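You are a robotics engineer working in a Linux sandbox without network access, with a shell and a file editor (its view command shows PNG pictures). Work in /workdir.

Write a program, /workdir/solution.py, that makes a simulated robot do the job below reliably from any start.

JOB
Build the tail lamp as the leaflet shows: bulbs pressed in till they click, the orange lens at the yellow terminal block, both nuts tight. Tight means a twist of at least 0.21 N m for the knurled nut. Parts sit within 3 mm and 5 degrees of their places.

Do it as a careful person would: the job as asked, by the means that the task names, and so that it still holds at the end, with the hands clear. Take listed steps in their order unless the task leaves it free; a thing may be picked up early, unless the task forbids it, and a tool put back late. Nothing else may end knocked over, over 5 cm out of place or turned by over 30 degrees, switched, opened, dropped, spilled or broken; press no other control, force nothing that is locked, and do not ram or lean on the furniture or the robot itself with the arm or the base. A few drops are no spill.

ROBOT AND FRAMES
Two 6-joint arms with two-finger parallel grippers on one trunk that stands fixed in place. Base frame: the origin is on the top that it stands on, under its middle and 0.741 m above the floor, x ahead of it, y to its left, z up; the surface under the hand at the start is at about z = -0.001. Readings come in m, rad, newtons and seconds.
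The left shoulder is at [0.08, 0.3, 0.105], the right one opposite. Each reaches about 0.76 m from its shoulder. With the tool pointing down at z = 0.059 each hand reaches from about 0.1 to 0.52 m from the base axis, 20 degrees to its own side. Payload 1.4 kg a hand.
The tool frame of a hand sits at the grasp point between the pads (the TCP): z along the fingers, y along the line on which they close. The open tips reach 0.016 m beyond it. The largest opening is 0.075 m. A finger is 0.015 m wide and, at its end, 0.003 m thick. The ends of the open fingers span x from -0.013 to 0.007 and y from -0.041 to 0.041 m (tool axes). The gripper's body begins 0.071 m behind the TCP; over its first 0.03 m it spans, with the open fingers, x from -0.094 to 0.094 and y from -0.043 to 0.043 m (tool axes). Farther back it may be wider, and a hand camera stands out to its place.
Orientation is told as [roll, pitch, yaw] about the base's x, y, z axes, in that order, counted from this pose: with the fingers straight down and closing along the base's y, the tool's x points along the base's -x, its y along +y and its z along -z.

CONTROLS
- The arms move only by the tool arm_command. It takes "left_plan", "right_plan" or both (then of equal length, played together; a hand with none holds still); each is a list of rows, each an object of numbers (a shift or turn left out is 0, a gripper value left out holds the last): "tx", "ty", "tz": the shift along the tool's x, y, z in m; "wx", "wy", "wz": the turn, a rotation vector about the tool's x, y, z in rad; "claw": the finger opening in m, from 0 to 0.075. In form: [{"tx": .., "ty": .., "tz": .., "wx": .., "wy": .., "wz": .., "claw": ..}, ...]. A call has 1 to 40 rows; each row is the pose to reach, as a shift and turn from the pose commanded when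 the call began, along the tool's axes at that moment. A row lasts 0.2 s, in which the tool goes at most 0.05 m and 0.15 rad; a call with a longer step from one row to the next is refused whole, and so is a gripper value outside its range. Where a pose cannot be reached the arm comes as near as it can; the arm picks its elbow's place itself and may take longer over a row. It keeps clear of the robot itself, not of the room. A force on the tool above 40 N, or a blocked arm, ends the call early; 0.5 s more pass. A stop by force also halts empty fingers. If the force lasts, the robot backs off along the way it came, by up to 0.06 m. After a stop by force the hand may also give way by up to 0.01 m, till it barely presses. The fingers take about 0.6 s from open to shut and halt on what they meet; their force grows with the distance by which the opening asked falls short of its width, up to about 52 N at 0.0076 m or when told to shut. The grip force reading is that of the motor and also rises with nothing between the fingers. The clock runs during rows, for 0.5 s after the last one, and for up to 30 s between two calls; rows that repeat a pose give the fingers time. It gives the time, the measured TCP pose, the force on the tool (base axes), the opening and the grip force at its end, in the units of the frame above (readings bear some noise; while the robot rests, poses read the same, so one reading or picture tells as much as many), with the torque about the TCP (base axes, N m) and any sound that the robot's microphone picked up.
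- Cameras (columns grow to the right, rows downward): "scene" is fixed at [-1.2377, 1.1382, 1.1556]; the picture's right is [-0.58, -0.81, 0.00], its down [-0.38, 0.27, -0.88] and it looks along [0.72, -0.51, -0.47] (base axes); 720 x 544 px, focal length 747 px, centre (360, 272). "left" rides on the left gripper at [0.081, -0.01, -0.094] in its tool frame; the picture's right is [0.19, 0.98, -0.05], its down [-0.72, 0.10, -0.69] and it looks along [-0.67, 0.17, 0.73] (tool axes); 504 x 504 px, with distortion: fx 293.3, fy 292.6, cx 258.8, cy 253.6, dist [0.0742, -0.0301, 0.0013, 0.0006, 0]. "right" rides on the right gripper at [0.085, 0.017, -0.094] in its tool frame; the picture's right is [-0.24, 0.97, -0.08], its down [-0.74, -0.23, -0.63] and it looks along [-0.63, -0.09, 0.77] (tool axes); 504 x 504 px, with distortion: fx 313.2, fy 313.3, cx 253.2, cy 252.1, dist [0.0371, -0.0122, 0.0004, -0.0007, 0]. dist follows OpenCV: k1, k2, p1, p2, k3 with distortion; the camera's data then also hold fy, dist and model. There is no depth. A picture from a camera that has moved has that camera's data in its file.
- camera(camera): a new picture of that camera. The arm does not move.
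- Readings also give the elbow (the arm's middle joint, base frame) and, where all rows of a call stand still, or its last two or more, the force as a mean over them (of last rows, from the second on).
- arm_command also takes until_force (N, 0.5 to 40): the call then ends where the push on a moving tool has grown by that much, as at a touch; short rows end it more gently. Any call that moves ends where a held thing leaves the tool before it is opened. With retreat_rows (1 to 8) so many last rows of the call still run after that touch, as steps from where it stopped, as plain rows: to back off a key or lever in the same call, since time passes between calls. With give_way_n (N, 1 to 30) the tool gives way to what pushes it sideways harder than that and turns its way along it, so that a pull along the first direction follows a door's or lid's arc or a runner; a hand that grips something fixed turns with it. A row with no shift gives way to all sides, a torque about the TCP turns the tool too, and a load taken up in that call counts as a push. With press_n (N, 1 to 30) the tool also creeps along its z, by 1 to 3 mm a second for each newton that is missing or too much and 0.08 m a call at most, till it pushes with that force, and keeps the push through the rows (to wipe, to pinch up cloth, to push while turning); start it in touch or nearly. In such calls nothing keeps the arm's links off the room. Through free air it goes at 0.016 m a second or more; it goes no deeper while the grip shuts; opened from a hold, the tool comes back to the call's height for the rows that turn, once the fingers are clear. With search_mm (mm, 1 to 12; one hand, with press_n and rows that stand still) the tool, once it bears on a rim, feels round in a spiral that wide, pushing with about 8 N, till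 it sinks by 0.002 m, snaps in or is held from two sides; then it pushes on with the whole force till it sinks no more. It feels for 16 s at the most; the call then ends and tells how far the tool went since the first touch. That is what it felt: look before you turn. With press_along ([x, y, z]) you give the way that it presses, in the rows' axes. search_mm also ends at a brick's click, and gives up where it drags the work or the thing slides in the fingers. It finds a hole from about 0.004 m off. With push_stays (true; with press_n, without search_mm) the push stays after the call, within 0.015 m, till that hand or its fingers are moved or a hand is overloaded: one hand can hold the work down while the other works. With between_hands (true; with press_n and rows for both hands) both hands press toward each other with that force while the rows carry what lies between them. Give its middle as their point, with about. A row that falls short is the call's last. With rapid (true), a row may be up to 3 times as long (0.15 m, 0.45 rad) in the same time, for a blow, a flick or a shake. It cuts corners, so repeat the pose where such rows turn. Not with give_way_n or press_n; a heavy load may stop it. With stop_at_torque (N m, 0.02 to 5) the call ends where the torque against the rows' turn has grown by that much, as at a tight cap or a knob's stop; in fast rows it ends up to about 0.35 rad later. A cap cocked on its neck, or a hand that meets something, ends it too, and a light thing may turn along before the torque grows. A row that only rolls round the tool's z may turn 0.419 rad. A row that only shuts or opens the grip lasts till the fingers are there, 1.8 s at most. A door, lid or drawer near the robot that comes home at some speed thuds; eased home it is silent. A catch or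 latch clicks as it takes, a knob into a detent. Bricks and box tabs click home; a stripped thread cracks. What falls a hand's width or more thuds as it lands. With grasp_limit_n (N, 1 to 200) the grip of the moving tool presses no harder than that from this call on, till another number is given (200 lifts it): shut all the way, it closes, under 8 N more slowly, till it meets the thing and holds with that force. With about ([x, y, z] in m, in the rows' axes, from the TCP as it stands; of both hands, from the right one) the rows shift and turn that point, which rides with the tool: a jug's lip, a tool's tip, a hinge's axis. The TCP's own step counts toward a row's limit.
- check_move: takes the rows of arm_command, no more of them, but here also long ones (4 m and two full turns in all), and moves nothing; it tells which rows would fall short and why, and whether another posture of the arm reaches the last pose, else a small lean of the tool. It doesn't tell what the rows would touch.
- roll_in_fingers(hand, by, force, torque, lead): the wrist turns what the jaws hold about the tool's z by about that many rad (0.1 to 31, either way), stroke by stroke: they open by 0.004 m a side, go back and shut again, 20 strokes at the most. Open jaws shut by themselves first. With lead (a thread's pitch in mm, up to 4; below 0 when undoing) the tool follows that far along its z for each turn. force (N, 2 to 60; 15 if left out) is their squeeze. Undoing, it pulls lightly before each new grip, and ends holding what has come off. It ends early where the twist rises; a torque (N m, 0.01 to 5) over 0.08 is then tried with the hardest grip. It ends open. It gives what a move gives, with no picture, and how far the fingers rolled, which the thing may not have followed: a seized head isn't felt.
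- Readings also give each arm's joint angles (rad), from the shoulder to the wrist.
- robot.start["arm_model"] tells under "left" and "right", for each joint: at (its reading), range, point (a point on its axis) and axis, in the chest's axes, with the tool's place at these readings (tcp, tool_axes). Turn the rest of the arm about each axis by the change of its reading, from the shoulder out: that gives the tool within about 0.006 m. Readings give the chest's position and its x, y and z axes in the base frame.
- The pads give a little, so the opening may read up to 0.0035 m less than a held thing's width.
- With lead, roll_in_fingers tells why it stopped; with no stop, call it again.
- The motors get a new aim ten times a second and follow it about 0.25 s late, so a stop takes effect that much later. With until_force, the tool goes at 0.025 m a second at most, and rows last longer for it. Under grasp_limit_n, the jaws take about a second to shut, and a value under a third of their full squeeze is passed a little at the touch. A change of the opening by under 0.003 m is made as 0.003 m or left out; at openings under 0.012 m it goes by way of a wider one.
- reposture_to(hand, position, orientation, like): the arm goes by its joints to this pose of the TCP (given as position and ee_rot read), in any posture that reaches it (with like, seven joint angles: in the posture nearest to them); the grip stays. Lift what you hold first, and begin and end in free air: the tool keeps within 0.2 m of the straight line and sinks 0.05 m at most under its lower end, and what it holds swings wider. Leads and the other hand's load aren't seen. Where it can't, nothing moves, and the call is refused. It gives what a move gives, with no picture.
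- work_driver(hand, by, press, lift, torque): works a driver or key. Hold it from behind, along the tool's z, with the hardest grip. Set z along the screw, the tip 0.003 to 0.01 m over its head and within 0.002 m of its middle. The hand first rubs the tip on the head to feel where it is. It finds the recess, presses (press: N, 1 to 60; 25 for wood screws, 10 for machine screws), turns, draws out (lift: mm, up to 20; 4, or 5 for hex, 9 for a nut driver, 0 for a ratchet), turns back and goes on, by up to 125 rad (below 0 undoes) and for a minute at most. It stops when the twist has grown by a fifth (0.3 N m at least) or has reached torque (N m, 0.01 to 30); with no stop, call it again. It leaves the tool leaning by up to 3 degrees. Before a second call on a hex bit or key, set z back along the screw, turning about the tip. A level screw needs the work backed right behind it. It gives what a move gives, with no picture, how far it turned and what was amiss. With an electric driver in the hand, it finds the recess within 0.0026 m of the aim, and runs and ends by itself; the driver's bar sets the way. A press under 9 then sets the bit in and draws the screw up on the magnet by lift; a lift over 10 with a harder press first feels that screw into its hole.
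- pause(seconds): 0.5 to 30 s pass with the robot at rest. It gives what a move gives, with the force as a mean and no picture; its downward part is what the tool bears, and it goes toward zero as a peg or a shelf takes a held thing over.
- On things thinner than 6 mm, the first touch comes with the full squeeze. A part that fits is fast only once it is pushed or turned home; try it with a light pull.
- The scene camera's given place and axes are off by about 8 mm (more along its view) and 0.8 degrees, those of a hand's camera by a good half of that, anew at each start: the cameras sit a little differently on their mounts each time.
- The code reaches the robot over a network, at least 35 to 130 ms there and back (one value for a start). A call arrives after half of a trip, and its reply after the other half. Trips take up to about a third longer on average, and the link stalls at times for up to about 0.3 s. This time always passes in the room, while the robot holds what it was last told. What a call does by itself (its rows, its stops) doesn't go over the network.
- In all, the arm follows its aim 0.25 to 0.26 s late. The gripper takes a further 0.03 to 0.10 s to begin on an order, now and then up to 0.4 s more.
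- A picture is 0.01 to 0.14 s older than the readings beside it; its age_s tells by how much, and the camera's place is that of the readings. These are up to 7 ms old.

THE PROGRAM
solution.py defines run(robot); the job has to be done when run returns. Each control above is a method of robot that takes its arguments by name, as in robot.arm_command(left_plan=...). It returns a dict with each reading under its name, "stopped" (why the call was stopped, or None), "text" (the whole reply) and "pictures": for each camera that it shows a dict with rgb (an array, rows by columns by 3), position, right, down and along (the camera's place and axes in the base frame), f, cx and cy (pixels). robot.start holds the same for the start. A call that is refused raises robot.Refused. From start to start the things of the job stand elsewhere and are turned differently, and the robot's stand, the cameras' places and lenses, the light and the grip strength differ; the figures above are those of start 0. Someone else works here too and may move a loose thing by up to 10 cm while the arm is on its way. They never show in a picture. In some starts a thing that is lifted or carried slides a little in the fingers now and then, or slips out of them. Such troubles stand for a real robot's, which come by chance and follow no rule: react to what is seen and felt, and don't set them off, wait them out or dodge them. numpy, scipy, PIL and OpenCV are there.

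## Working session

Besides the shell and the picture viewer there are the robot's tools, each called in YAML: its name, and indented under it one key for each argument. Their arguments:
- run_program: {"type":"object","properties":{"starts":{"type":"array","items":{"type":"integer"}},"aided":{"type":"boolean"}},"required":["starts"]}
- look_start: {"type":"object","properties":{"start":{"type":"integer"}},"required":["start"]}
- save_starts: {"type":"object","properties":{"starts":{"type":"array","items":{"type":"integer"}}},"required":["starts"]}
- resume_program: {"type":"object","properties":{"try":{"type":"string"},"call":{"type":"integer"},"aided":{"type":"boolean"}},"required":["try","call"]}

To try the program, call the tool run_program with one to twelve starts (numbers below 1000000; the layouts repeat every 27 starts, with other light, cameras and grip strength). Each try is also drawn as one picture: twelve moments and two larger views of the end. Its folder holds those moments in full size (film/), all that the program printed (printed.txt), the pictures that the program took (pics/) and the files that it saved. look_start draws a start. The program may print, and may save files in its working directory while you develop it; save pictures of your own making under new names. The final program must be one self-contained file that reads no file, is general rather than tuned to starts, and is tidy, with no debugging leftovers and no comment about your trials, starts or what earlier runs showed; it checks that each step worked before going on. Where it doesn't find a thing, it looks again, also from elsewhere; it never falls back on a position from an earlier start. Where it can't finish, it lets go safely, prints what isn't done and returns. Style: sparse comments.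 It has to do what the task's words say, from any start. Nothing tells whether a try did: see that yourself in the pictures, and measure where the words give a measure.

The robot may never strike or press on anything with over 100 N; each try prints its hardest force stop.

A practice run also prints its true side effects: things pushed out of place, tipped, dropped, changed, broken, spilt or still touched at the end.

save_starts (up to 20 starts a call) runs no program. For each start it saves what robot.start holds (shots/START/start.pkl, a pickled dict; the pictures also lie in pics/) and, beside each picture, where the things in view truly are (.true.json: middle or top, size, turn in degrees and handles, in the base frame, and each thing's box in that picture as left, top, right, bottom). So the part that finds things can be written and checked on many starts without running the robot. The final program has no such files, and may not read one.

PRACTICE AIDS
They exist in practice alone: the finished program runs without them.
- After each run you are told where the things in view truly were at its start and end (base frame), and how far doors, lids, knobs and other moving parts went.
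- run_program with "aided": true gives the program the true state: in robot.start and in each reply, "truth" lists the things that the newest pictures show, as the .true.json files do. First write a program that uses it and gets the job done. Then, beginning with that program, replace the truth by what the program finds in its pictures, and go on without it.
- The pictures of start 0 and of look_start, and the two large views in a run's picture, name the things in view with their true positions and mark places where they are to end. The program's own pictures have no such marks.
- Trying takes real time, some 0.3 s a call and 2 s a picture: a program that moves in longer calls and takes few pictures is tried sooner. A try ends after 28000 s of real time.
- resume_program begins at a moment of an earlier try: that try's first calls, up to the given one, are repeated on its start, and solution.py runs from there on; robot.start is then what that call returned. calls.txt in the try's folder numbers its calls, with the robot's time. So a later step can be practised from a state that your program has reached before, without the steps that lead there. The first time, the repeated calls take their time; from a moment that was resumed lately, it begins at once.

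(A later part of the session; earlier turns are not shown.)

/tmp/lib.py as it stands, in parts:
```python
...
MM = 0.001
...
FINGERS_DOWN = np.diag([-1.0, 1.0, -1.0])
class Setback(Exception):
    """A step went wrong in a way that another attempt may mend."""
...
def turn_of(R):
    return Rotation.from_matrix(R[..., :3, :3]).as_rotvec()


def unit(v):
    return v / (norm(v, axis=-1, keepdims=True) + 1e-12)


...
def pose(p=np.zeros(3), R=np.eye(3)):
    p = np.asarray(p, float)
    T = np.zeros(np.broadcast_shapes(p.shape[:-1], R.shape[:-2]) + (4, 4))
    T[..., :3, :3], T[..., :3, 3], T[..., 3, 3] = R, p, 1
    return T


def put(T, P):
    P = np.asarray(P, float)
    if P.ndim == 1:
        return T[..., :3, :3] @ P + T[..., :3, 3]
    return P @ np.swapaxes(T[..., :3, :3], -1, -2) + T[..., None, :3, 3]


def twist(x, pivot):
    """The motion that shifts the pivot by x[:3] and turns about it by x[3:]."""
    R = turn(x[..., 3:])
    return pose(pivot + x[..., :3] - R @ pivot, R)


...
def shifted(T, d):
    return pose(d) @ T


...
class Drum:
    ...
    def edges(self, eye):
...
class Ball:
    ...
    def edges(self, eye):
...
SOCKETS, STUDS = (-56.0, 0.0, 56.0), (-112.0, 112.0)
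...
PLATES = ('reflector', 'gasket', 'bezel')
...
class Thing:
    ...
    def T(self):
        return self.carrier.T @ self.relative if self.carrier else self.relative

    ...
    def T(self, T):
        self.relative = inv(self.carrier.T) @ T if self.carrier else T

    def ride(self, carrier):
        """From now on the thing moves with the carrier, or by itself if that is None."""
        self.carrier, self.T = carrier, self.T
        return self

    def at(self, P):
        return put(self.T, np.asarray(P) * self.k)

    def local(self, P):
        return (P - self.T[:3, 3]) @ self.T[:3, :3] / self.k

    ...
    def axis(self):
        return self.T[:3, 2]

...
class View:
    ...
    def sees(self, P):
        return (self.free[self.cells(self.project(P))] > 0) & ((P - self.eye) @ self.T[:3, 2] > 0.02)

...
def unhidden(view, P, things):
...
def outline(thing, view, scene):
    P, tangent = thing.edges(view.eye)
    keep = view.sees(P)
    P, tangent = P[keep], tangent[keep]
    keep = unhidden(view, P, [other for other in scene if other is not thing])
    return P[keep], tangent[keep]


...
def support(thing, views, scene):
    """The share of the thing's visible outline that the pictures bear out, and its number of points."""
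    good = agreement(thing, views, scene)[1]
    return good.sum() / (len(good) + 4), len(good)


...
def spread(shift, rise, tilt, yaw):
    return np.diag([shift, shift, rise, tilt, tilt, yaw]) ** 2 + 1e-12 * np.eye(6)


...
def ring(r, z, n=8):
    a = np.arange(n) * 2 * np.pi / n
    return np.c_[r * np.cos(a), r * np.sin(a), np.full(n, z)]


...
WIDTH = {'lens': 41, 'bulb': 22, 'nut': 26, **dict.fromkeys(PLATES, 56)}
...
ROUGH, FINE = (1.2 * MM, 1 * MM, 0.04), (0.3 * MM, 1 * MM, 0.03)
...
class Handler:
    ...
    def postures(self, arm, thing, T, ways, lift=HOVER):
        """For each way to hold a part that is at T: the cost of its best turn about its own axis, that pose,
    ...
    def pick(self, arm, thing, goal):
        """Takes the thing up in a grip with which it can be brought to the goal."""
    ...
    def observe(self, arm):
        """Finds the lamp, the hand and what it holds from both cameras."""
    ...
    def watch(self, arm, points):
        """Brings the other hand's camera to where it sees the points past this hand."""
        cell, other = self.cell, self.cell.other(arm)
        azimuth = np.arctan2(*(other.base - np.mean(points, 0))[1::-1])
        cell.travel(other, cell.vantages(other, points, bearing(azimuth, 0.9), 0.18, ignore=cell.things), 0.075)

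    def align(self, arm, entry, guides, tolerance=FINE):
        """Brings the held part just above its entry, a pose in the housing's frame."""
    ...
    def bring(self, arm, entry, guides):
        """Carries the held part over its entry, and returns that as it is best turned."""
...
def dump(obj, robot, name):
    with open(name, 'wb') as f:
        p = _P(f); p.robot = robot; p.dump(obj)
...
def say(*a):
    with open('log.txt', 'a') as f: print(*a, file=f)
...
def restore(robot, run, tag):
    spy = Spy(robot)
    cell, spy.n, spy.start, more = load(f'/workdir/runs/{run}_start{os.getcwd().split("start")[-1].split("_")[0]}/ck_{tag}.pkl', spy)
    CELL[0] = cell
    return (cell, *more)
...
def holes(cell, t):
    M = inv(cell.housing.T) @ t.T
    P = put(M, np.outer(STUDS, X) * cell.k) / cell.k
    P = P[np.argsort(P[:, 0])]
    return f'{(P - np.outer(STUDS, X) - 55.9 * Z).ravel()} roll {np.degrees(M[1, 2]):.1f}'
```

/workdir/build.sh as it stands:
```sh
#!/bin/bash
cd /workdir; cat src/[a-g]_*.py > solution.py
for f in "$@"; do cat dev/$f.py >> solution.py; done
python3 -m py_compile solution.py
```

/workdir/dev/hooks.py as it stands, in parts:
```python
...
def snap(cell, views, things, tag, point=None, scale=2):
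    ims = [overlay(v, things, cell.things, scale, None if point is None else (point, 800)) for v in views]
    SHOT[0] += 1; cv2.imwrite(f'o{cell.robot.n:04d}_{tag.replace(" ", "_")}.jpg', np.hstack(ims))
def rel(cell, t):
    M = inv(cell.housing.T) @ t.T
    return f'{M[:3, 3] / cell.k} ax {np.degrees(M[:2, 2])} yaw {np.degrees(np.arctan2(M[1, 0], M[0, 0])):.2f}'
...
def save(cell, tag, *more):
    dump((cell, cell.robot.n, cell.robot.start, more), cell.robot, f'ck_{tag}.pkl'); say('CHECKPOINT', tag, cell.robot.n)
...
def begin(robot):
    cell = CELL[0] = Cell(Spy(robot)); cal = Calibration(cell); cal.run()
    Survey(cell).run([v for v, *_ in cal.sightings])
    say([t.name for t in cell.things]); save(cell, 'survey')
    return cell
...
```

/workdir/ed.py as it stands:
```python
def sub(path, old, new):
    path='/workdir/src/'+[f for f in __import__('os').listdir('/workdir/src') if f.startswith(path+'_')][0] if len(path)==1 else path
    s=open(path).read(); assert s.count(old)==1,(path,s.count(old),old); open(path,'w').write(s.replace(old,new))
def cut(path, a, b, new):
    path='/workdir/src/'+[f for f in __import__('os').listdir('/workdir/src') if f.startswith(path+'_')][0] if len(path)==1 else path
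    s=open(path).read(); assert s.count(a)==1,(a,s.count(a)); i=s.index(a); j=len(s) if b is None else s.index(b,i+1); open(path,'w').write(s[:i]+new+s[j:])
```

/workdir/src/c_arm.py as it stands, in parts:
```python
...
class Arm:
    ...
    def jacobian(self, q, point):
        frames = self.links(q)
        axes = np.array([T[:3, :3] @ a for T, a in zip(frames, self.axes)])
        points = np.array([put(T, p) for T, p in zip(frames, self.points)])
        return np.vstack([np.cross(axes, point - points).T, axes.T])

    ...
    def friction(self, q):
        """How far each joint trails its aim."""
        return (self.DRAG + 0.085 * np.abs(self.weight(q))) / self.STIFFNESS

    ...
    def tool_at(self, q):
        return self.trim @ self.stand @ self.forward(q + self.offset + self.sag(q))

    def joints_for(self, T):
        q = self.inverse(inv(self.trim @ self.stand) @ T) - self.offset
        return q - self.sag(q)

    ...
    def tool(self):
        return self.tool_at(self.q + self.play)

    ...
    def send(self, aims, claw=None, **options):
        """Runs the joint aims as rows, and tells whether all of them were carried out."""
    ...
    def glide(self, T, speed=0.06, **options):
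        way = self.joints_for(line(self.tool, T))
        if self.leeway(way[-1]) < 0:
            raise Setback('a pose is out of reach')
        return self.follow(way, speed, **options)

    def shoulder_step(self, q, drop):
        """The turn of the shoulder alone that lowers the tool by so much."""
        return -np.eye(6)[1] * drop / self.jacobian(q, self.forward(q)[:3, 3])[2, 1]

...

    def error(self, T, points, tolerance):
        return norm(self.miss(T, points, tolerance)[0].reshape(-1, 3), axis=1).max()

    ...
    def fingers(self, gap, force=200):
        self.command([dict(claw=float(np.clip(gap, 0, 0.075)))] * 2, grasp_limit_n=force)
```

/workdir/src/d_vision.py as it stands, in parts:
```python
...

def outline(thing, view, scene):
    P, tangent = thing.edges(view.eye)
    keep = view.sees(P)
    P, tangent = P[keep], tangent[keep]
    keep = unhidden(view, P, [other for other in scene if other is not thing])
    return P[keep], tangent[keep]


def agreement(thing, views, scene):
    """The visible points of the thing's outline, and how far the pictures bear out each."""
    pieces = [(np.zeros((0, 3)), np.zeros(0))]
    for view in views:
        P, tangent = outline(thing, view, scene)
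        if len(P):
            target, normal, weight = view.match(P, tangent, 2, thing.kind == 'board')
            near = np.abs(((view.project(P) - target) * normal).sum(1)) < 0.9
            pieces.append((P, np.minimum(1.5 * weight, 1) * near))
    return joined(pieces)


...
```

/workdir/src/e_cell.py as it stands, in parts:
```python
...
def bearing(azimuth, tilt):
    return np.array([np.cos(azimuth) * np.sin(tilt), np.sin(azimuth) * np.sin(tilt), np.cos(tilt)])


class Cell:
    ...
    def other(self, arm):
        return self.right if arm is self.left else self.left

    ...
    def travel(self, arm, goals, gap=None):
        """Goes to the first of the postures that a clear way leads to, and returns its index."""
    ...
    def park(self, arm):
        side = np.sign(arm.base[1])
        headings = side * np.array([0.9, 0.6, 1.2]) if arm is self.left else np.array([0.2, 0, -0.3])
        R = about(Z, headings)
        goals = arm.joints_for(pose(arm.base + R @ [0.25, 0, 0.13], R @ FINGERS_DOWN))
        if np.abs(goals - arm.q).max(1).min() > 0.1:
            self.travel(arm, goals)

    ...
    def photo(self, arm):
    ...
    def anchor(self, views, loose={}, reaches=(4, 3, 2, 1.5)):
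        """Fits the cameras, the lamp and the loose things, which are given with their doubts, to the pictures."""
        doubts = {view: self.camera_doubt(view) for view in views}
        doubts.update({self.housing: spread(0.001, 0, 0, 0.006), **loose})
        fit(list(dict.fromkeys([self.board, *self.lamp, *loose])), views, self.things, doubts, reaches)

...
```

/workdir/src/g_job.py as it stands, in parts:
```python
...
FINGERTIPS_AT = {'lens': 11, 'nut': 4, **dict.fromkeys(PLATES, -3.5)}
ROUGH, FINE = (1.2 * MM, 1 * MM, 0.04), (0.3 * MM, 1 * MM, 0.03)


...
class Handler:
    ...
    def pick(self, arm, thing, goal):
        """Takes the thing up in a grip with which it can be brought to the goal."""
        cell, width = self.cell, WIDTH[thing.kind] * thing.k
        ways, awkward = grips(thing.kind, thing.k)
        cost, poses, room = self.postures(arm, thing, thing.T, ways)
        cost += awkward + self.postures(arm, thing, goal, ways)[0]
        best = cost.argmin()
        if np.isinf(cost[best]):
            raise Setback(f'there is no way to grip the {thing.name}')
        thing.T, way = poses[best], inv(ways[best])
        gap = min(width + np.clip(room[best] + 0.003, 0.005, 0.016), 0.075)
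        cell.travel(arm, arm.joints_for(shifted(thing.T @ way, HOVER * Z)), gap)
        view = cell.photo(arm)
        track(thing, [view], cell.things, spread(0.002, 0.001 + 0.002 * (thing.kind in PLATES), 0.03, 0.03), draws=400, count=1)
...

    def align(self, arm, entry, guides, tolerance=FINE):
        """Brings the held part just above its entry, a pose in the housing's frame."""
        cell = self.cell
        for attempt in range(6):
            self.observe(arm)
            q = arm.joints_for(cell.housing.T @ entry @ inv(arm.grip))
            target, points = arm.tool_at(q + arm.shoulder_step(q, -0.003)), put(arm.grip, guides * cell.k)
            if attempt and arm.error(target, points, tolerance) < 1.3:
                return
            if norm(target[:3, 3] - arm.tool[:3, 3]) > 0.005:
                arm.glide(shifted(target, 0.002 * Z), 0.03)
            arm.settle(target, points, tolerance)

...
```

View /workdir/runs/020_start5/o0135_obs_reflector.jpg

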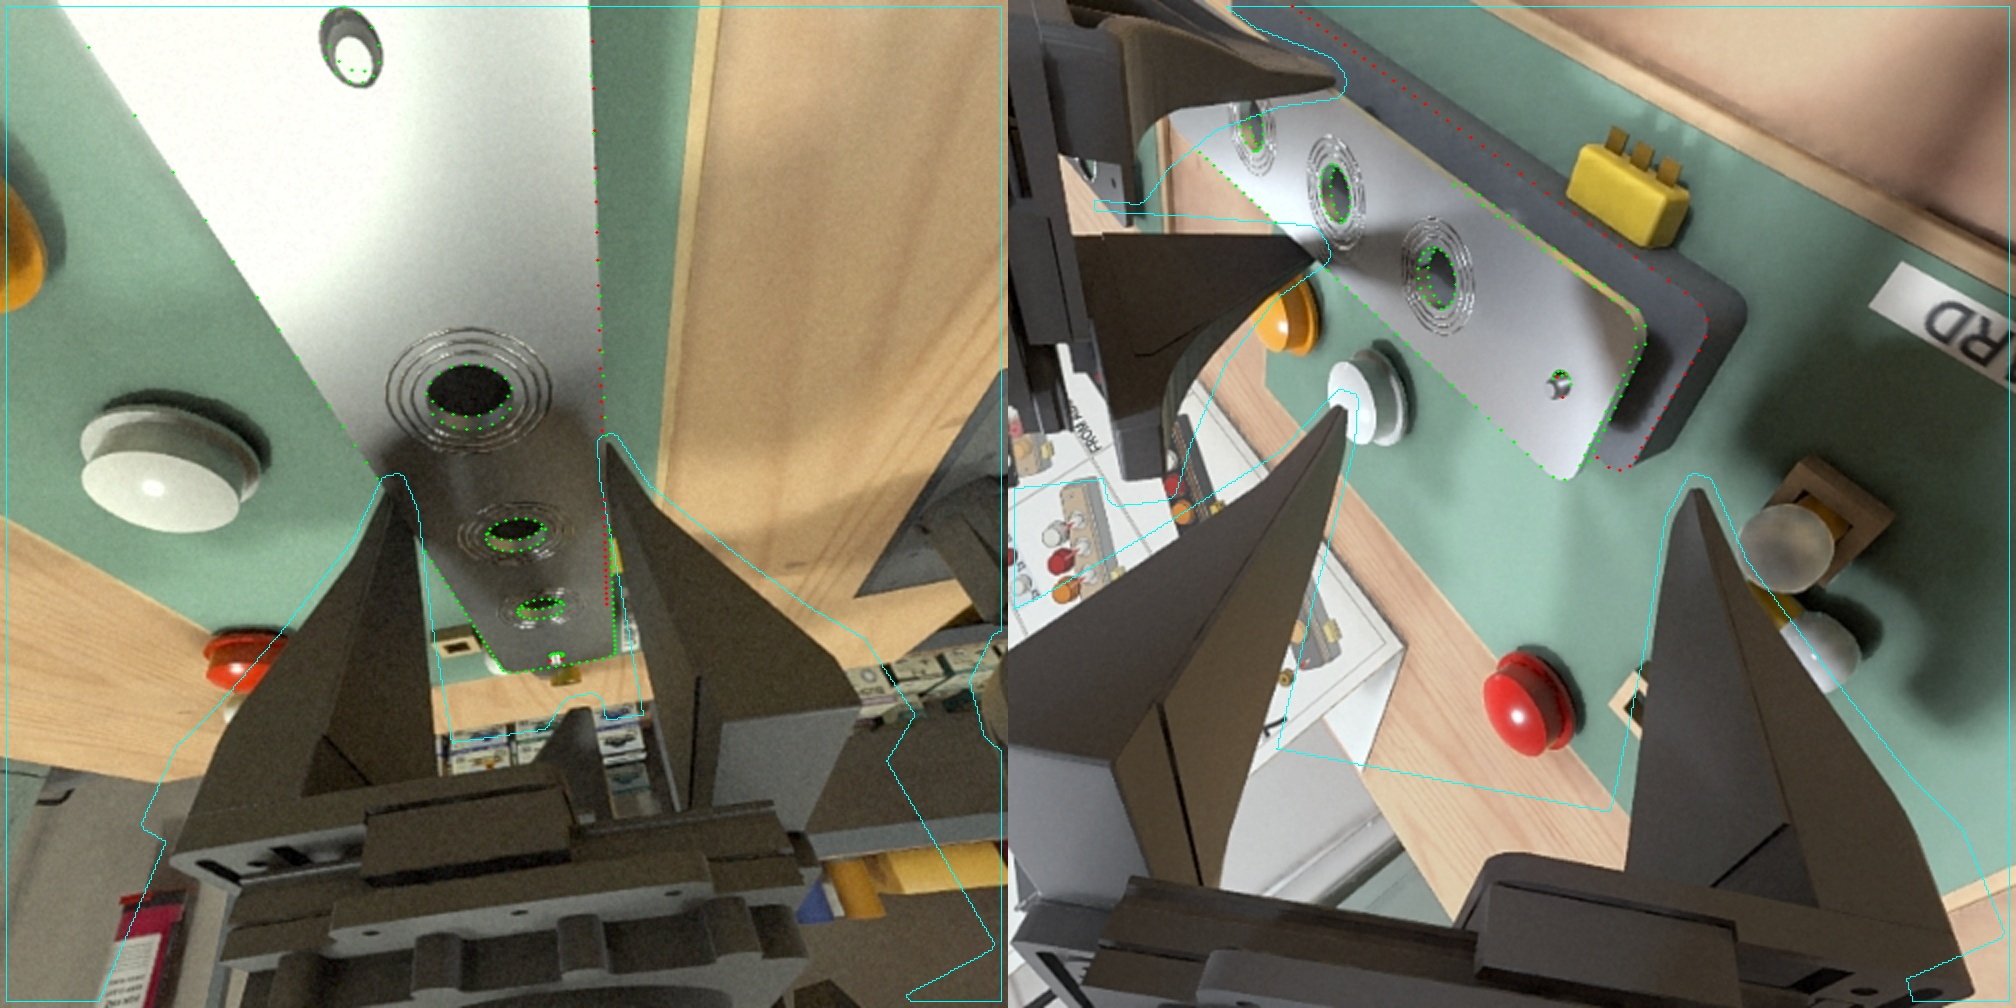

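```bash
cd /workdir && python3 - <<'E'
from ed import *
cut('d','def outline(thing','def agreement','''def outline(thing, view, scene):
    """The edge points that the view shows, except where they graze something in front."""
    P, tangent = thing.edges(view.eye)
    keep = view.sees(P)
    P, tangent = P[keep], tangent[keep]
    aside = np.cross(tangent, P - view.eye)
    aside = 0.008 * aside + 0.002 * unit(aside)
    others = [other for other in scene if other is not thing and other.T[2, 3] > thing.T[2, 3] - 0.002]
    keep = unhidden(view, np.vstack([P + aside, P - aside]), others).reshape(2, -1).all(0)
    keep &= unhidden(view, P, [other for other in scene if other is not thing])
    return P[keep], tangent[keep]


''')
sub('e',"self.housing: spread(0.001, 0, 0, 0.006)","self.housing: spread(0.0004, 0, 0, 0.003)")
E
cat > dev/r_p4.py <<'E'
def wiggle(arm, centre, ax, ay, ayaw):
    i = np.arange(1, 41); r = np.interp(i, (0, 4, 30, 36, 40), (0, 0.5, 1, 1, 0))
    u = unit((centre - arm.base) * [1, 1, 0]); v = np.cross(Z, u)
    x = r[:, None] * np.c_[np.outer(ax * np.sin(i * 2 * np.pi / 17), u) + np.outer(ay * np.sin(i * 2 * np.pi / 7), v), np.outer(ayaw * np.sin(i * 2 * np.pi / 4.4), Z)]
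    arm.send(arm.joints_for(twist(x, centre) @ arm.tool_at(arm.aim)))
def run(robot):
    cell, = restore(robot, '015', 'picked'); H = Handler(cell); arm = cell.right; k = cell.k; robot = cell.robot
    t = arm.held
    entry = H.bring(arm, pose(55.9 * k * Z), np.outer(STUDS, X)); H.observe(arm)
    tgt = lambda z: shifted(cell.housing.T @ entry @ inv(arm.grip), z * MM * Z)
    try:
      for i, (d, ax, ay, aw) in enumerate([(10, 3, 6, .02), (14, 4, 9, .03), (18, 6, 12, .04)] * 4):
        off = pose(bearing(i * 2.4, np.pi / 2) * 0.001)
        arm.glide(off @ tgt(5), 0.03)
        arm.glide(off @ tgt(-d), 0.02, free=False)
        H.observe(arm); say('TRIAL', d, '   ->', holes(cell, t))
        wiggle(arm, t.pivot, ax * MM, ay * MM, aw)
        H.observe(arm); say('TRIAL   wig ->', holes(cell, t), cell.housing.T[:2, 3] * 1e3, np.degrees(turn_of(arm.grip[:3, :3] @ FINGERS_DOWN)))
        arm.glide(tgt(15), 0.03)
    except Exception: traceback.print_exc()
    pickle.dump(cell.robot.log, open('calls.pkl', 'wb'))
E
./build.sh dbg hooks r_p4
```

```text
(no output)
```

resume_program:
  try: "015_start5"
  call: 97

```text
start 5: the program ran to its end; ended at 337 s after 102 calls; force stops 0; side effects: tl reflector is still touched; picture: runs/021_start5/film.png
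truly, at the start (base frame, m): lamp housing middle [0.282, 0.136, 0.035], turned -95.0 degrees; reflector plate middle [0.244, -0.298, 0.019], turned -95.0 degrees; cork gasket middle [0.318, -0.302, 0.02], turned 87.0 degrees; lamp bezel middle [0.392, -0.312, 0.018], turned 85.0 degrees; red lens middle [0.477, 0.256, 0.022], turned -10.0 degrees; white lens middle [0.396, 0.111, 0.022], turned 103.0 degrees; push-in bulb middle [0.317, 0.313, 0.026], turned 53.0 degrees; push-in bulb middle [0.35, 0.325, 0.018], turned -150.0 degrees; push-in bulb middle [0.548, 0.349, 0.01], turned -128.0 degrees; knurled nut middle [0.322, 0.423, 0.009], turned 39.0 degrees; knurled nut middle [0.436, 0.388, 0.016], turned -129.0 degrees; plate board middle [0.313, -0.304, 0.008], turned -95.0 degrees; lamp board middle [0.361, 0.199, 0.008], turned -95.0 degrees; tail lamp leaflet middle [0.631, -0.063, 0.133], turned -96.0 degrees
truly, at the end (base frame, m): lamp housing middle [0.282, 0.136, 0.035], turned -95.0 degrees; reflector plate middle [0.29, 0.136, 0.08], turned -95.0 degrees; cork gasket middle [0.318, -0.302, 0.02], turned 87.0 degrees; lamp bezel middle [0.392, -0.312, 0.018], turned 85.0 degrees; orange lens middle [0.388, 0.03, 0.022], turned 130.0 degrees; red lens middle [0.477, 0.256, 0.022], turned -10.0 degrees; white lens middle [0.396, 0.111, 0.022], turned 103.0 degrees; push-in bulb middle [0.317, 0.313, 0.026], turned 53.0 degrees; push-in bulb middle [0.349, 0.325, 0.018], turned -149.0 degrees; push-in bulb middle [0.548, 0.349, 0.01], turned -128.0 degrees; knurled nut middle [0.322, 0.423, 0.009], turned 39.0 degrees; knurled nut middle [0.436, 0.388, 0.016], turned -129.0 degrees; lamp board middle [0.361, 0.199, 0.008], turned -95.0 degrees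; tail lamp leaflet middle [0.631, -0.063, 0.133], turned -96.0 degrees; plate board middle [0.313, -0.304, 0.008], turned -95.0 degrees
```

```bash
cd /workdir && grep TRIAL runs/021_start5/log.txt | cut -c1-150; cat runs/021_start5/printed.txt
```

```text
TRIAL 10    -> [ -0.11  -0.86 -13.42  -0.12   0.2  -12.29] roll 0.2
TRIAL   wig -> [-0.61  0.76 -2.81 -0.62  0.26 -4.88] roll 0.1 [289.84 138.15] [ 0.16 14.94 -0.2 ]
TRIAL 14    -> [  0.85   0.44 -20.29   0.84   0.54 -19.04] roll 0.2
TRIAL   wig -> [-0.55 -0.4  -6.64 -0.55 -0.82 -8.36] roll -1.0 [289.89 138.24] [ 0.28 14.91 -0.19]
TRIAL 18    -> [  0.87  -0.17 -18.17   0.87  -0.32 -17.25] roll 0.1
TRIAL   wig -> [ -0.35  -0.38 -17.64  -0.35  -0.99 -17.12] roll 0.1 [289.91 138.13] [ 0.15 15.19 -0.12]
TRIAL 10    -> [-1.86  0.16 -0.01 -1.86  0.68  0.23] roll -0.6
TRIAL   wig -> [-3.02  1.11 -0.02 -3.02  1.57  0.17] roll -0.7 [289.8  138.16] [ 0.35 17.02 -0.2 ]
TRIAL 14    -> [  0.75  -0.54 -17.     0.75  -0.79 -16.58] roll -0.0
TRIAL   wig -> [  0.19  -0.81  -9.93   0.19  -0.88 -10.48] roll -0.1 [289.92 138.07] [ 0.16 17.27 -0.14]
TRIAL 18    -> [  0.26  -0.74 -18.21   0.26   0.94 -18.49] roll -0.2
TRIAL   wig -> [ -0.32   0.16 -18.39  -0.32   0.04 -17.46] roll -0.0 [289.77 138.29] [ 0.17 17.37 -0.09]
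TRIAL 10    -> [  0.21  -0.16 -11.63   0.2   -0.28  -9.76] roll -0.0
TRIAL   wig -> [-0.78 -0.43 -7.1  -0.78 -0.84 -7.9 ] roll -0.3 [289.88 138.19] [ 0.2  17.42 -0.09]
TRIAL 14    -> [  0.26  -0.84 -10.69   0.25  -0.66 -11.69] roll -0.2
TRIAL   wig -> [-0.67  0.07 -2.43 -0.71 -0.59 -6.38] roll -0.3 [289.9  138.16] [ 0.21 17.25 -0.06]
TRIAL 18    -> [ -0.81  -0.62 -15.58  -0.81  -0.17 -15.86] roll -0.1
TRIAL   wig -> [ -0.65   0.41 -21.93  -0.67  -0.75 -19.48] roll -0.5 [289.85 138.2 ] [ 0.38 17.1  -0.08]
TRIAL 10    -> [-1.5  -2.11  0.07 -1.5  -1.48  0.01] roll -0.3
TRIAL   wig -> [-0.37 -0.47 -5.42 -0.37 -0.29 -4.97] roll -0.3 [289.8  138.25] [ 0.41 17.95 -0.1 ]
TRIAL 14    -> [ -0.31  -0.86 -11.58  -0.32  -0.29 -12.97] roll 0.1
TRIAL   wig -> [-0.72 -0.24 -6.38 -0.75 -0.39 -9.94] roll -0.1 [289.88 138.22] [ 0.27 17.43 -0.04]
TRIAL 18    -> [ -0.86   0.19 -16.61  -0.87   1.62 -15.84] roll 0.1
TRIAL   wig -> [ -0.63  -0.66 -15.97  -0.64  -0.82 -14.44] roll -0.4 [289.81 138.29] [ 0.27 17.56 -0.02]
```

```bash
cd /workdir
python3 - <<'E'
from ed import *
cut('c','    def shoulder_step(','    def error(','''    def press(self, force, point, steps=10):
        """Leans on what the hand touches at the point, with a force that grows to the given one."""
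        J = self.jacobian(self.q + self.offset, point)[:3]
        lead = J.T @ force / self.STIFFNESS
        lead += np.clip(lead, -self.friction(self.q), self.friction(self.q))
        return self.send(np.linspace(self.aim, self.q + self.bias + lead, steps + 1)[1:])

    def relax(self):
        self.send(np.linspace(self.aim, self.q + self.bias, int(np.abs(self.aim - self.q).max() / 0.02) + 2)[1:])

    def miss(self, T, points, tolerance):
        """How far points that ride with the tool are from where T has them, in tolerances, and its Jacobian.

        The tolerances are: sideways, in height, and in angle.
        """
        across, height, angle = tolerance
        now = put(self.tool, points)
        jacobians = [self.jacobian(self.q + self.offset, p) for p in now]
        W = np.diag(1 / np.array([across, across, height] * len(now) + [angle] * 3))
        return (W @ np.r_[(put(T, points) - now).ravel(), turn_of(T @ inv(self.tool))],
                W @ np.vstack([J[:3] for J in jacobians] + [jacobians[0][3:]]))

''')
cut('g','    def align(self',None,'''    def bring(self, arm, seat):
        """Carries the held part over its seat, a pose in the housing's frame; returns that as it is best turned."""
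        cell, thing = self.cell, arm.held
        lift = APPROACH[thing.kind] * cell.k - seat[2, 3] + 0.014
        cost, poses, _ = self.postures(arm, thing, shifted(cell.housing.T @ seat, SPARE * Z), arm.grip[None], lift - SPARE)
        if np.isinf(cost[0]):
            raise Setback(f'the {thing.name} cannot be set in as it is held')
        cell.travel(arm, arm.joints_for(shifted(poses[0] @ inv(arm.grip), lift * Z)))
        self.watch(arm, put(shifted(poses[0], 0.6 * lift * Z), feet(thing.kind) * cell.k))
        return inv(cell.housing.T) @ poses[0]

    def tool_for(self, arm, seat, above=0.0):
        return shifted(self.cell.housing.T @ seat @ inv(arm.grip), above * Z)

    def height(self, thing):
        """How high the thing's underside is in the housing's frame, in nominal mm."""
        return self.cell.housing.local(thing.at(feet(thing.kind)))[:, 2].max()

    def enter(self, arm, seat):
        """Lowers the held part into its entry; where it lands on the rim, lifts it and aims anew."""
        cell, thing = self.cell, arm.held
        rim = ENTRY[thing.kind] * cell.k - seat[2, 3]
        self.observe(arm)
        for _ in range(12):
            arm.glide(self.tool_for(arm, seat, rim + 0.005), 0.03)
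            arm.glide(self.tool_for(arm, seat, rim - OVERTRAVEL[thing.kind]), 0.02, free=False)
            self.observe(arm)
            if self.height(thing) < ENTRY[thing.kind] - 3:
                return
            arm.glide(self.tool_for(arm, seat, rim + 0.014), 0.03)
        raise Setback(f'the {thing.name} does not go in')

    def release(self, arm):
        thing = arm.held
        arm.relax()
        arm.held = None
        arm.fingers(WIDTH[thing.kind] * thing.k + 0.01)
        arm.glide(shifted(arm.tool, 0.03 * Z), 0.04)
''')
sub('g','ROUGH, FINE = (1.2 * MM, 1 * MM, 0.04), (0.3 * MM, 1 * MM, 0.03)\n','''ROUGH = (1.2 * MM, 1.2 * MM, 0.04)
SPARE = 0.006
SEAT = {'reflector': 25, 'bulb': 13, 'gasket': 29, 'lens': 28.5, 'bezel': 38, 'nut': 43}
ENTRY = {'reflector': 56, 'bulb': 25, 'gasket': 56, 'lens': 35, 'bezel': 59, 'nut': 56}
APPROACH = {**ENTRY, 'bulb': 36, 'lens': 50}
OVERTRAVEL = {'lens': 0.01, 'bulb': 0.01, 'nut': 0.008, **dict.fromkeys(PLATES, 0.016)}


def feet(kind):
    return np.outer(STUDS, X) if kind in PLATES else ring(WIDTH[kind] / 2.5, 0, 4)
''')
sub('g',"self.postures(arm, thing, goal, ways)[0]","self.postures(arm, thing, shifted(goal, SPARE * Z), ways)[0]")
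E
cat >> dev/hooks.py <<'E'
def seat_of(cell, t, x): return pose(np.array([x, 0, SEAT[t.kind]]) * cell.k)
def verify(cell, arm, t):
    v = cell.photo(arm); cell.anchor([v], {t: spread(.002, .004, .03, .01)}, (7, 5, 4, 3, 2, 1.5)); say('VERIFY', t.name, rel(cell, t), support(t, [v], cell.things)); snap(cell, [v], cell.lamp + [t], 'verify_' + t.name); t.ride(cell.housing)
def do_plate(cell, name):
    H = Handler(cell); arm = cell.right
    cell.park(cell.left)
    t = [t for t in cell.things if t.name == name][0]; seat = seat_of(cell, t, 0)
    H.pick(arm, t, cell.housing.T @ seat); say('gap', arm.gap)
    seat = H.bring(arm, seat); H.enter(arm, seat)
    arm.glide(H.tool_for(arm, seat, -0.002), 0.02, free=False); H.observe(arm)
    H.release(arm); t.T = cell.housing.T @ seat; verify(cell, arm, t); save(cell, name)
E
cat > dev/r_p5.py <<'E'
def run(robot):
    cell = begin(robot); H = Handler(cell); k = cell.k
    try:
        do_plate(cell, 'reflector')
        arm = cell.left; cell.park(cell.right)
        t = max([t for t in cell.things if t.name == 'bulb'], key=lambda t: t.axis[2]); seat = seat_of(cell, t, -56); say('bulb', t.axis)
        H.pick(arm, t, cell.housing.T @ seat); say('gap', arm.gap)
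        seat = H.bring(arm, seat); save(cell, 'bulb_brought', seat); H.enter(arm, seat); save(cell, 'bulb_in', seat)
        if arm.tool[2, 2] < -0.9:
            for f in (5, 10, 15, 20, 25, 30):
                arm.press(-f * Z, t.pivot, 3); say('PRESS', f, arm.force, rel(cell, t), arm.reply['text'][-200:])
            arm.relax(); H.observe(arm); H.release(arm); verify(cell, arm, t)
    except Exception: traceback.print_exc()
    pickle.dump(cell.robot.log, open('calls.pkl', 'wb'))
E
./build.sh dbg hooks r_p5
```

```text
(no output)
```

run_program:
  starts: [0,5,12]

```text
start 0: the program ran to its end; ended at 215 s after 150 calls; force stops 0; side effects: the hand isn't clear of tl bulb0; picture: runs/022_start0/film.png
truly, at the start (base frame, m): lamp housing middle [0.231, 0.126, 0.036], turned -94.0 degrees; reflector plate middle [0.201, -0.305, 0.018], turned -94.0 degrees; cork gasket middle [0.28, -0.315, 0.019], turned 88.0 degrees; lamp bezel middle [0.356, -0.3, 0.017], turned 86.0 degrees; orange lens middle [0.421, 0.2, 0.022], turned 96.0 degrees; red lens middle [0.33, 0.12, 0.022], turned -94.0 degrees; white lens middle [0.358, 0.045, 0.022], turned 167.0 degrees; push-in bulb middle [0.263, 0.311, 0.026], turned -37.0 degrees; push-in bulb middle [0.32, 0.307, 0.026], turned -68.0 degrees; push-in bulb middle [0.424, 0.324, 0.018], turned 144.0 degrees; knurled nut middle [0.298, 0.392, 0.016], turned 63.0 degrees; knurled nut middle [0.426, 0.388, 0.016], turned 52.0 degrees; lamp board middle [0.311, 0.193, 0.008], turned -94.0 degrees; plate board middle [0.274, -0.311, 0.008], turned -94.0 degrees; tail lamp leaflet middle [0.594, 0.015, 0.132], turned -94.0 degrees
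truly, at the end (base frame, m): lamp housing middle [0.231, 0.126, 0.036], turned -94.0 degrees; reflector plate middle [0.239, 0.125, 0.034], turned 86.0 degrees; cork gasket middle [0.28, -0.315, 0.019], turned 88.0 degrees; lamp bezel middle [0.356, -0.3, 0.017], turned 86.0 degrees; orange lens middle [0.421, 0.2, 0.022], turned 96.0 degrees; red lens middle [0.33, 0.12, 0.022], turned -94.0 degrees; white lens middle [0.358, 0.045, 0.022], turned 167.0 degrees; push-in bulb middle [0.243, 0.184, 0.039], turned -71.0 degrees; push-in bulb middle [0.32, 0.307, 0.026], turned -68.0 degrees; push-in bulb middle [0.422, 0.322, 0.017], turned -162.0 degrees; knurled nut middle [0.298, 0.392, 0.016], turned 63.0 degrees; knurled nut middle [0.426, 0.388, 0.016], turned 52.0 degrees; lamp board middle [0.311, 0.193, 0.008], turned -94.0 degrees; tail lamp leaflet middle [0.594, 0.015, 0.132], turned -94.0 degrees; plate board middle [0.274, -0.311, 0.008], turned -94.0 degrees; roof sign middle [0.189, 0.088, -0.353], turned -94.0 degrees

start 5: the program ran to its end; ended at 194 s after 132 calls; force stops 0; side effects: the hand isn't clear of tl bulb0; picture: runs/022_start5/film.png
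truly, at the start (base frame, m): lamp housing middle [0.282, 0.136, 0.035], turned -95.0 degrees; reflector plate middle [0.244, -0.298, 0.019], turned -95.0 degrees; cork gasket middle [0.318, -0.302, 0.02], turned 87.0 degrees; lamp bezel middle [0.392, -0.312, 0.018], turned 85.0 degrees; red lens middle [0.477, 0.256, 0.022], turned -10.0 degrees; white lens middle [0.396, 0.111, 0.022], turned 103.0 degrees; push-in bulb middle [0.317, 0.313, 0.026], turned 53.0 degrees; push-in bulb middle [0.35, 0.325, 0.018], turned -150.0 degrees; push-in bulb middle [0.548, 0.349, 0.01], turned -128.0 degrees; knurled nut middle [0.322, 0.423, 0.009], turned 39.0 degrees; knurled nut middle [0.436, 0.388, 0.016], turned -129.0 degrees; plate board middle [0.313, -0.304, 0.008], turned -95.0 degrees; lamp board middle [0.361, 0.199, 0.008], turned -95.0 degrees; tail lamp leaflet middle [0.631, -0.063, 0.133], turned -96.0 degrees
truly, at the end (base frame, m): lamp housing middle [0.282, 0.136, 0.035], turned -95.0 degrees; reflector plate middle [0.289, 0.135, 0.034], turned -95.0 degrees; cork gasket middle [0.318, -0.302, 0.02], turned 87.0 degrees; lamp bezel middle [0.392, -0.312, 0.018], turned 85.0 degrees; orange lens middle [0.388, 0.03, 0.022], turned 129.0 degrees; red lens middle [0.477, 0.256, 0.022], turned -10.0 degrees; white lens middle [0.396, 0.111, 0.022], turned 103.0 degrees; push-in bulb middle [0.317, 0.313, 0.026], turned 48.0 degrees; push-in bulb middle [0.35, 0.325, 0.018], turned -150.0 degrees; push-in bulb middle [0.548, 0.349, 0.01], turned -128.0 degrees; knurled nut middle [0.322, 0.423, 0.009], turned 39.0 degrees; knurled nut middle [0.436, 0.388, 0.016], turned -129.0 degrees; plate board middle [0.313, -0.304, 0.008], turned -95.0 degrees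; lamp board middle [0.361, 0.199, 0.008], turned -95.0 degrees; tail lamp leaflet middle [0.631, -0.063, 0.133], turned -96.0 degrees
Traceback (most recent call last):
  File "solution.py", line 1717, in run
    H.pick(arm, t, cell.housing.T @ seat); say('gap', arm.gap)
    ~~~~~~^^^^^^^^^^^^^^^^^^^^^^^^^^^^^^^
  File "solution.py", line 1518, in pick
    self.check_hold(arm, [cell.photo(arm)])
    ~~~~~~~~~~~~~~~^^^^^^^^^^^^^^^^^^^^^^^^
  File "solution.py", line 1534, in check_hold
    raise Setback(f'the {thing.name} has slipped')
<run_path>.Setback: the bulb has slipped

start 12: the program ran to its end; ended at 213 s after 151 calls; force stops 0; side effects: the hand isn't clear of tl bulb0; picture: runs/022_start12/film.png
truly, at the start (base frame, m): lamp housing middle [0.251, 0.252, 0.029], turned -86.0 degrees; reflector plate middle [0.276, -0.179, 0.012], turned -86.0 degrees; cork gasket middle [0.36, -0.172, 0.013], turned 95.0 degrees; lamp bezel middle [0.442, -0.169, 0.01], turned 94.0 degrees; orange lens middle [0.392, 0.339, 0.015], turned -142.0 degrees; red lens middle [0.366, 0.238, 0.015], turned 126.0 degrees; white lens middle [0.382, 0.159, 0.015], turned 158.0 degrees; push-in bulb middle [0.327, 0.404, 0.011], turned 24.0 degrees; push-in bulb middle [0.437, 0.44, 0.011], turned 122.0 degrees; lamp board middle [0.323, 0.33, 0.001], turned -86.0 degrees; plate board middle [0.354, -0.174, 0.001], turned -86.0 degrees; tail lamp leaflet middle [0.619, 0.156, 0.124], turned -84.0 degrees; pickup board middle [0.354, 0.093, -0.245], turned -85.0 degrees
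truly, at the end (base frame, m): lamp housing middle [0.251, 0.251, 0.029], turned -86.0 degrees; reflector plate middle [0.259, 0.251, 0.027], turned -86.0 degrees; cork gasket middle [0.36, -0.172, 0.013], turned 95.0 degrees; lamp bezel middle [0.442, -0.169, 0.01], turned 94.0 degrees; orange lens middle [0.392, 0.339, 0.015], turned -142.0 degrees; red lens middle [0.366, 0.238, 0.015], turned 126.0 degrees; white lens middle [0.382, 0.159, 0.015], turned 158.0 degrees; push-in bulb middle [0.256, 0.311, 0.032], turned 105.0 degrees; push-in bulb middle [0.326, 0.406, 0.01], turned 78.0 degrees; push-in bulb middle [0.434, 0.439, 0.01], turned 176.0 degrees; knurled nut middle [0.267, 0.512, 0.009], turned 117.0 degrees; knurled nut middle [0.342, 0.497, 0.009], turned -96.0 degrees; lamp board middle [0.323, 0.33, 0.001], turned -86.0 degrees; tail lamp leaflet middle [0.619, 0.156, 0.124], turned -84.0 degrees; pickup board middle [0.354, 0.093, -0.245], turned -85.0 degrees; plate board middle [0.354, -0.174, 0.001], turned -86.0 degrees
```

```bash
cd /workdir && for s in 0 5 12; do echo == $s; grep -v "track check_hold" runs/022_start$s/log.txt | sed 's/  */ /g' | cut -c1-250 | grep -v "^chest\|^right\|^left"; done
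```

```text
== 0
['housing', 'leaflet', 'board', 'block', 'holders', 'reflector', 'gasket', 'bezel', 'orange lens', 'red lens', 'white lens', 'bulb', 'bulb', 'bulb', 'nut', 'nut']
CHECKPOINT survey 87
 track pick reflector 0.95 credit 1.00 [ -1.12 -1.57 -0.02 -2.75 -17.09 -9.2 ]
93 settle right 0.6 -> 0.6 in 0 [-0.68 -0.65 -0.53]
96 settle right 1.9 -> 0.8 in 2 [-0.48 0.34 -0.77]
gap 0.0577
105 observe reflector [ 3.9 1.04 69.5 ] ax [-1.2 0.68] yaw 179.52 sup [ 0.94 162. 0.91 51. 0.5 8. 0.81 27. ] trim [ 0.4 -0.94 -0.26 -2.81 1.52 -0.91] grip [ 1.42 -0.27 14.54] [-0.12 10.01 -0.08] H [228.71 126.15]
109 observe reflector [ 0.96 -0.25 36.31] ax [0.65 0.64] yaw 179.84 sup [ 0.91 157. 0.77 45. 0.72 18. 0.73 26. ] trim [-0.25 -0.93 0.01 -2.42 3.37 -0.63] grip [ 1.4 -0.24 14.65] [-0.25 9.09 -0.11] H [228.49 125.99]
112 observe reflector [ 0.36 -0.02 27.69] ax [0.02 0.27] yaw 179.31 sup [ 0.91 156. 0.88 45. 0.66 52. 0.62 17. ] trim [ 0.31 -0.64 0.34 -1.01 3.8 -1.76] grip [ 1.35 -0.26 14.69] [-0.2 9.08 -0.1 ] H [229.36 125.58]
VERIFY reflector [ 0.03 -0.46 29.01] ax [-0.06 0.87] yaw -179.78 (np.float64(0.4624531372578558), 163)
CHECKPOINT reflector 116
bulb [-0.01 0.01 1. ]
 track pick bulb 0.82 credit 0.82 [-0.26 -0.11 0.09 7.77 2.99 0.15]
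122 settle left 0.4 -> 0.4 in 0 [ 0.36 -0.2 -1.32]
123 settle left 1.0 -> 1.0 in 0 [ 0.7 -0.17 -0.95]
gap 0.0216
CHECKPOINT bulb_brought 131
133 observe bulb [-57.42 1.24 56.14] ax [0.32 0.96] yaw 58.12 sup [ 0.76 37. 0.78 19. 0.53 58. 0.68 60. ] trim [-0.04 0.62 1.26 -0.42 2.49 3.69] grip [ 0.38 0.11 38.44] [-0.35 4.57 12.3 ] H [228.59 125.79]
137 observe bulb [-60.93 -1.69 17.92] ax [8.98 2.44] yaw 62.32 sup [ 0.76 21. 0. 0. 0.06 48. 0.51 41. ] trim [0.57 1.18 1.86 2.31 6.92 4.64] grip [ 3.64 3.44 36.13] [-7.61 10.08 7.17] H [228.23 126.26]
CHECKPOINT bulb_in 137
PRESS 5 [-0.8 0.7 6. ] [-60.96 -1.89 17.49] ax [9.23 2.35] yaw 62.48 w: [0.0801, -0.2799, 0.369]
PRESS 10 [-0.6 -0.7 9.9] [-61.03 -1.87 16.94] ax [9.28 2.49] yaw 62.64 801, -0.2799, 0.369]
PRESS 15 [ 1.1 0.2 14.9] [-62.47 -1.47 16.39] ax [9.42 2.48] yaw 63.01 801, -0.2799, 0.369]
141 arm_command {'heard': 'snap'}
PRESS 20 [ 0.3 -2.7 19.6] [-63.16 -1.35 14.12] ax [9.75 2.78] yaw 63.02 , 0.369]
heard: snap
PRESS 25 [ 0.5 -1.5 20.9] [-63.29 -2.02 10.21] ax [10.11 2.91] yaw 62.89 801, -0.2799, 0.369]
PRESS 30 [ 0.5 -1.2 26.1] [-64.27 -4.78 6.96] ax [10.51 3.69] yaw 62.87 801, -0.2799, 0.369]
146 observe bulb [-61.62 1.9 16.6 ] ax [10.1 -5.22] yaw 58.82 sup [ 0.68 16. 0. 0. 0.16 47. 0.56 40. ] trim [ 0.26 0.59 2.2 1.75 10.69 0.87] grip [-0.75 4.86 31.14] [-11.27 2.94 10.82] H [228.29 126.24]
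VERIFY bulb [-61.44 1.53 17.4 ] ax [ 9.84 -5.09] yaw 58.81 (np.float64(0.7894736842105263), 34)
== 5
['housing', 'leaflet', 'board', 'block', 'holders', 'reflector', 'gasket', 'bezel', 'orange lens', 'red lens', 'white lens', 'bulb', 'bulb', 'bulb', 'nut', 'nut']
CHECKPOINT survey 87
 track pick reflector 0.93 credit 0.98 [ 1.02 -0.33 0.34 -10.78 -9.12 1.84]
93 settle right 0.6 -> 0.6 in 0 [0.87 0.06 0.4 ]
94 settle right 0.6 -> 0.6 in 0 [-0.3 -0.42 -0.46]
gap 0.0551
103 observe reflector [ 3.64 -1.27 66.67] ax [-5.31 -0.46] yaw 179.69 sup [ 0.91 186. 0.91 121. 0.44 5. 0.79 50. ] trim [ 0.22 -0.22 -0.24 -0.17 2.34 -1.45] grip [-17.63 -0.29 22.19] [ 0.57 18.92 -0.37] H [290.3 137.66]
107 observe reflector [ 1.78 -2.05 56.11] ax [-0.03 -0.05] yaw -179.78 sup [ 0.87 185. 0.95 135. 0.38 4. 0.82 38. ] trim [-0.06 0.17 -0.17 -0.08 2.33 -0.24] grip [-17.11 -0.26 22.01] [ 0.29 19.74 -0.33] H [290.31 137.53]
112 observe reflector [ 0.64 -0.76 38.72] ax [-0.26 -0.12] yaw -179.90 sup [ 0.89 171. 0.79 118. 0.69 12. 0.51 57. ] trim [0.2 0.24 0.03 1.49 3.01 0.17] grip [-17.1 -0.31 21.91] [ 0.36 19.61 -0.29] H [290.3 137.61]
115 observe reflector [ 0.61 -0.67 28.65] ax [-0.14 -0.19] yaw -179.96 sup [ 0.94 171. 0.81 107. 0.81 64. 0.51 52. ] trim [-0.14 0.13 -0.46 -0.81 3.15 1.82] grip [-17.13 -0.29 21.96] [ 0.41 19.65 -0.32] H [290.3 137.48]
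VERIFY reflector [-3.05 -0.95 27.14] ax [0.85 1.1 ] yaw -179.90 (np.float64(0.6044332215731795), 172)
CHECKPOINT reflector 119
bulb [-0.02 -0.01 1. ]
 track pick bulb 0.90 credit 0.90 [-0.98 0.02 0.87 -2.93 41.11 18.17]
126 settle left 0.6 -> 0.6 in 0 [ 0.79 0.38 -0.48]
129 settle left 1.6 -> 0.4 in 2 [-0.29 -0.3 0.21]
131 arm_command {'stopped': 'stopped in row 6 (left hand): the held thing left the tool; the commanded pose is now the measured one', 'stopped in row 6 (left hand)': 'the held thing left the tool; the commanded pose is now the measured one'}
== 12
['housing', 'leaflet', 'board', 'block', 'holders', 'reflector', 'gasket', 'bezel', 'orange lens', 'red lens', 'white lens', 'bulb', 'bulb', 'bulb', 'nut', 'nut']
CHECKPOINT survey 87
 track pick reflector 0.91 credit 0.80 [ -0.5 0.84 -0.31 -0.28 -32.68 3.96]
95 settle right 1.2 -> 0.8 in 1 [ 0.98 0.75 -0.47]
97 settle right 1.1 -> 0.5 in 1 [0.15 0.49 0.26]
gap 0.0583
106 observe reflector [ 7.34 -0.78 63.21] ax [-2.34 0.2 ] yaw -179.98 sup [ 0.83 209. 0.94 167. 0.71 20. 0.8 39. ] trim [-0.18 -0.19 -0.42 -1.67 1.77 1.64] grip [-51.93 -0.17 39.02] [ 0.19 25.1 -0.05] H [250.48 251.83]
110 observe reflector [ 1.03 -0.62 36.03] ax [-0.08 0.4 ] yaw 179.80 sup [ 0.86 197. 0.76 135. 0.58 61. 0.7 44. ] trim [-0.2 -0.34 -0.65 -0.74 3.15 1.4 ] grip [-52.22 -0.07 38.48] [ 0.27 24.47 -0.09] H [250.3 251.9]
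113 observe reflector [ 1.7 -0.52 30.58] ax [-0.06 0.29] yaw 179.90 sup [ 0.88 196. 0.78 125. 0.6 78. 0.33 40. ] trim [ 0.28 -0.11 -0.18 2.04 1.76 0.65] grip [-52.17 -0.04 38.35] [ 0.23 24.5 -0.05] H [250.41 252.6 ]
VERIFY reflector [-0.17 -1.31 28.56] ax [-0.84 2.03] yaw -179.89 (np.float64(0.474564333950601), 201)
CHECKPOINT reflector 117
bulb [ 0.04 -0. 1. ]
 track pick bulb 0.88 credit 0.88 [ -0.06 -0.29 1.03 20. 17.72 -23.07]
124 settle left 1.0 -> 1.0 in 0 [-0.69 1.29 0.22]
125 settle left 0.9 -> 0.9 in 0 [ 0.51 -0.98 -0.18]
gap 0.0227
CHECKPOINT bulb_brought 132
134 observe bulb [-56.79 -1.07 53.27] ax [0.93 1.49] yaw 56.30 sup [ 0.85 36. 0.48 21. 0.51 86. 0.48 57. ] trim [-0.07 1.35 0.82 1.34 6.15 2.49] grip [-1.28 -2.27 39.16] [ 4.36 2.68 -2.12] H [250.28 252.76]
138 observe bulb [-61.56 -0.13 17.72] ax [10.85 2.14] yaw 51.11 sup [ 0.7 24. 0. 0. 0.21 88. 0.5 57. ] trim [-0.41 1.45 3.25 -0.94 9.62 1.69] grip [ 2.41 1.83 39.03] [-2.86 11.04 0.87] H [250.56 252.35]
CHECKPOINT bulb_in 138
PRESS 5 [ 1.4 -1.4 5.5] [-61.06 -1. 16.49] ax [10.48 2.29] yaw 50.92 [0.103, -0.204, 0.3551]
PRESS 10 [ 0.5 -1.3 10.5] [-61.06 -1.42 15.59] ax [10.36 2.57] yaw 50.99 , -0.204, 0.3551]
141 arm_command {'heard': 'snap'}
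PRESS 15 [ 2.3 1.5 15.6] [-59.27 -1.55 13.81] ax [10.25 2.79] yaw 50.63 3551]
heard: snap
PRESS 20 [ 0. 1. 19.9] [-58.76 -1.67 13.34] ax [10.13 2.8 ] yaw 50.51 , -0.204, 0.3551]
PRESS 25 [ 1.8 0.1 23.3] [-59.48 -3.93 11.49] ax [10.21 3.36] yaw 50.75 , -0.204, 0.3551]
PRESS 30 [ 2.3 -0.1 25.6] [-59.67 -4.35 7.23] ax [10.16 3.47] yaw 50.73 , -0.204, 0.3551]
147 observe bulb [-56.94 -1.13 14.48] ax [1.6 5.49] yaw 43.79 sup [ 0.52 17. 0. 0. 0.24 88. 0.41 57. ] trim [ -0.13 1.01 3.51 -10.11 14.53 -1.1 ] grip [-0.04 -1.5 35.94] [5.78 7.39 6.78] H [250.95 251.65]
VERIFY bulb [-57.28 -2.48 16.18] ax [1.7 5.5] yaw 43.79 (np.float64(0.8564386571708479), 34)
```

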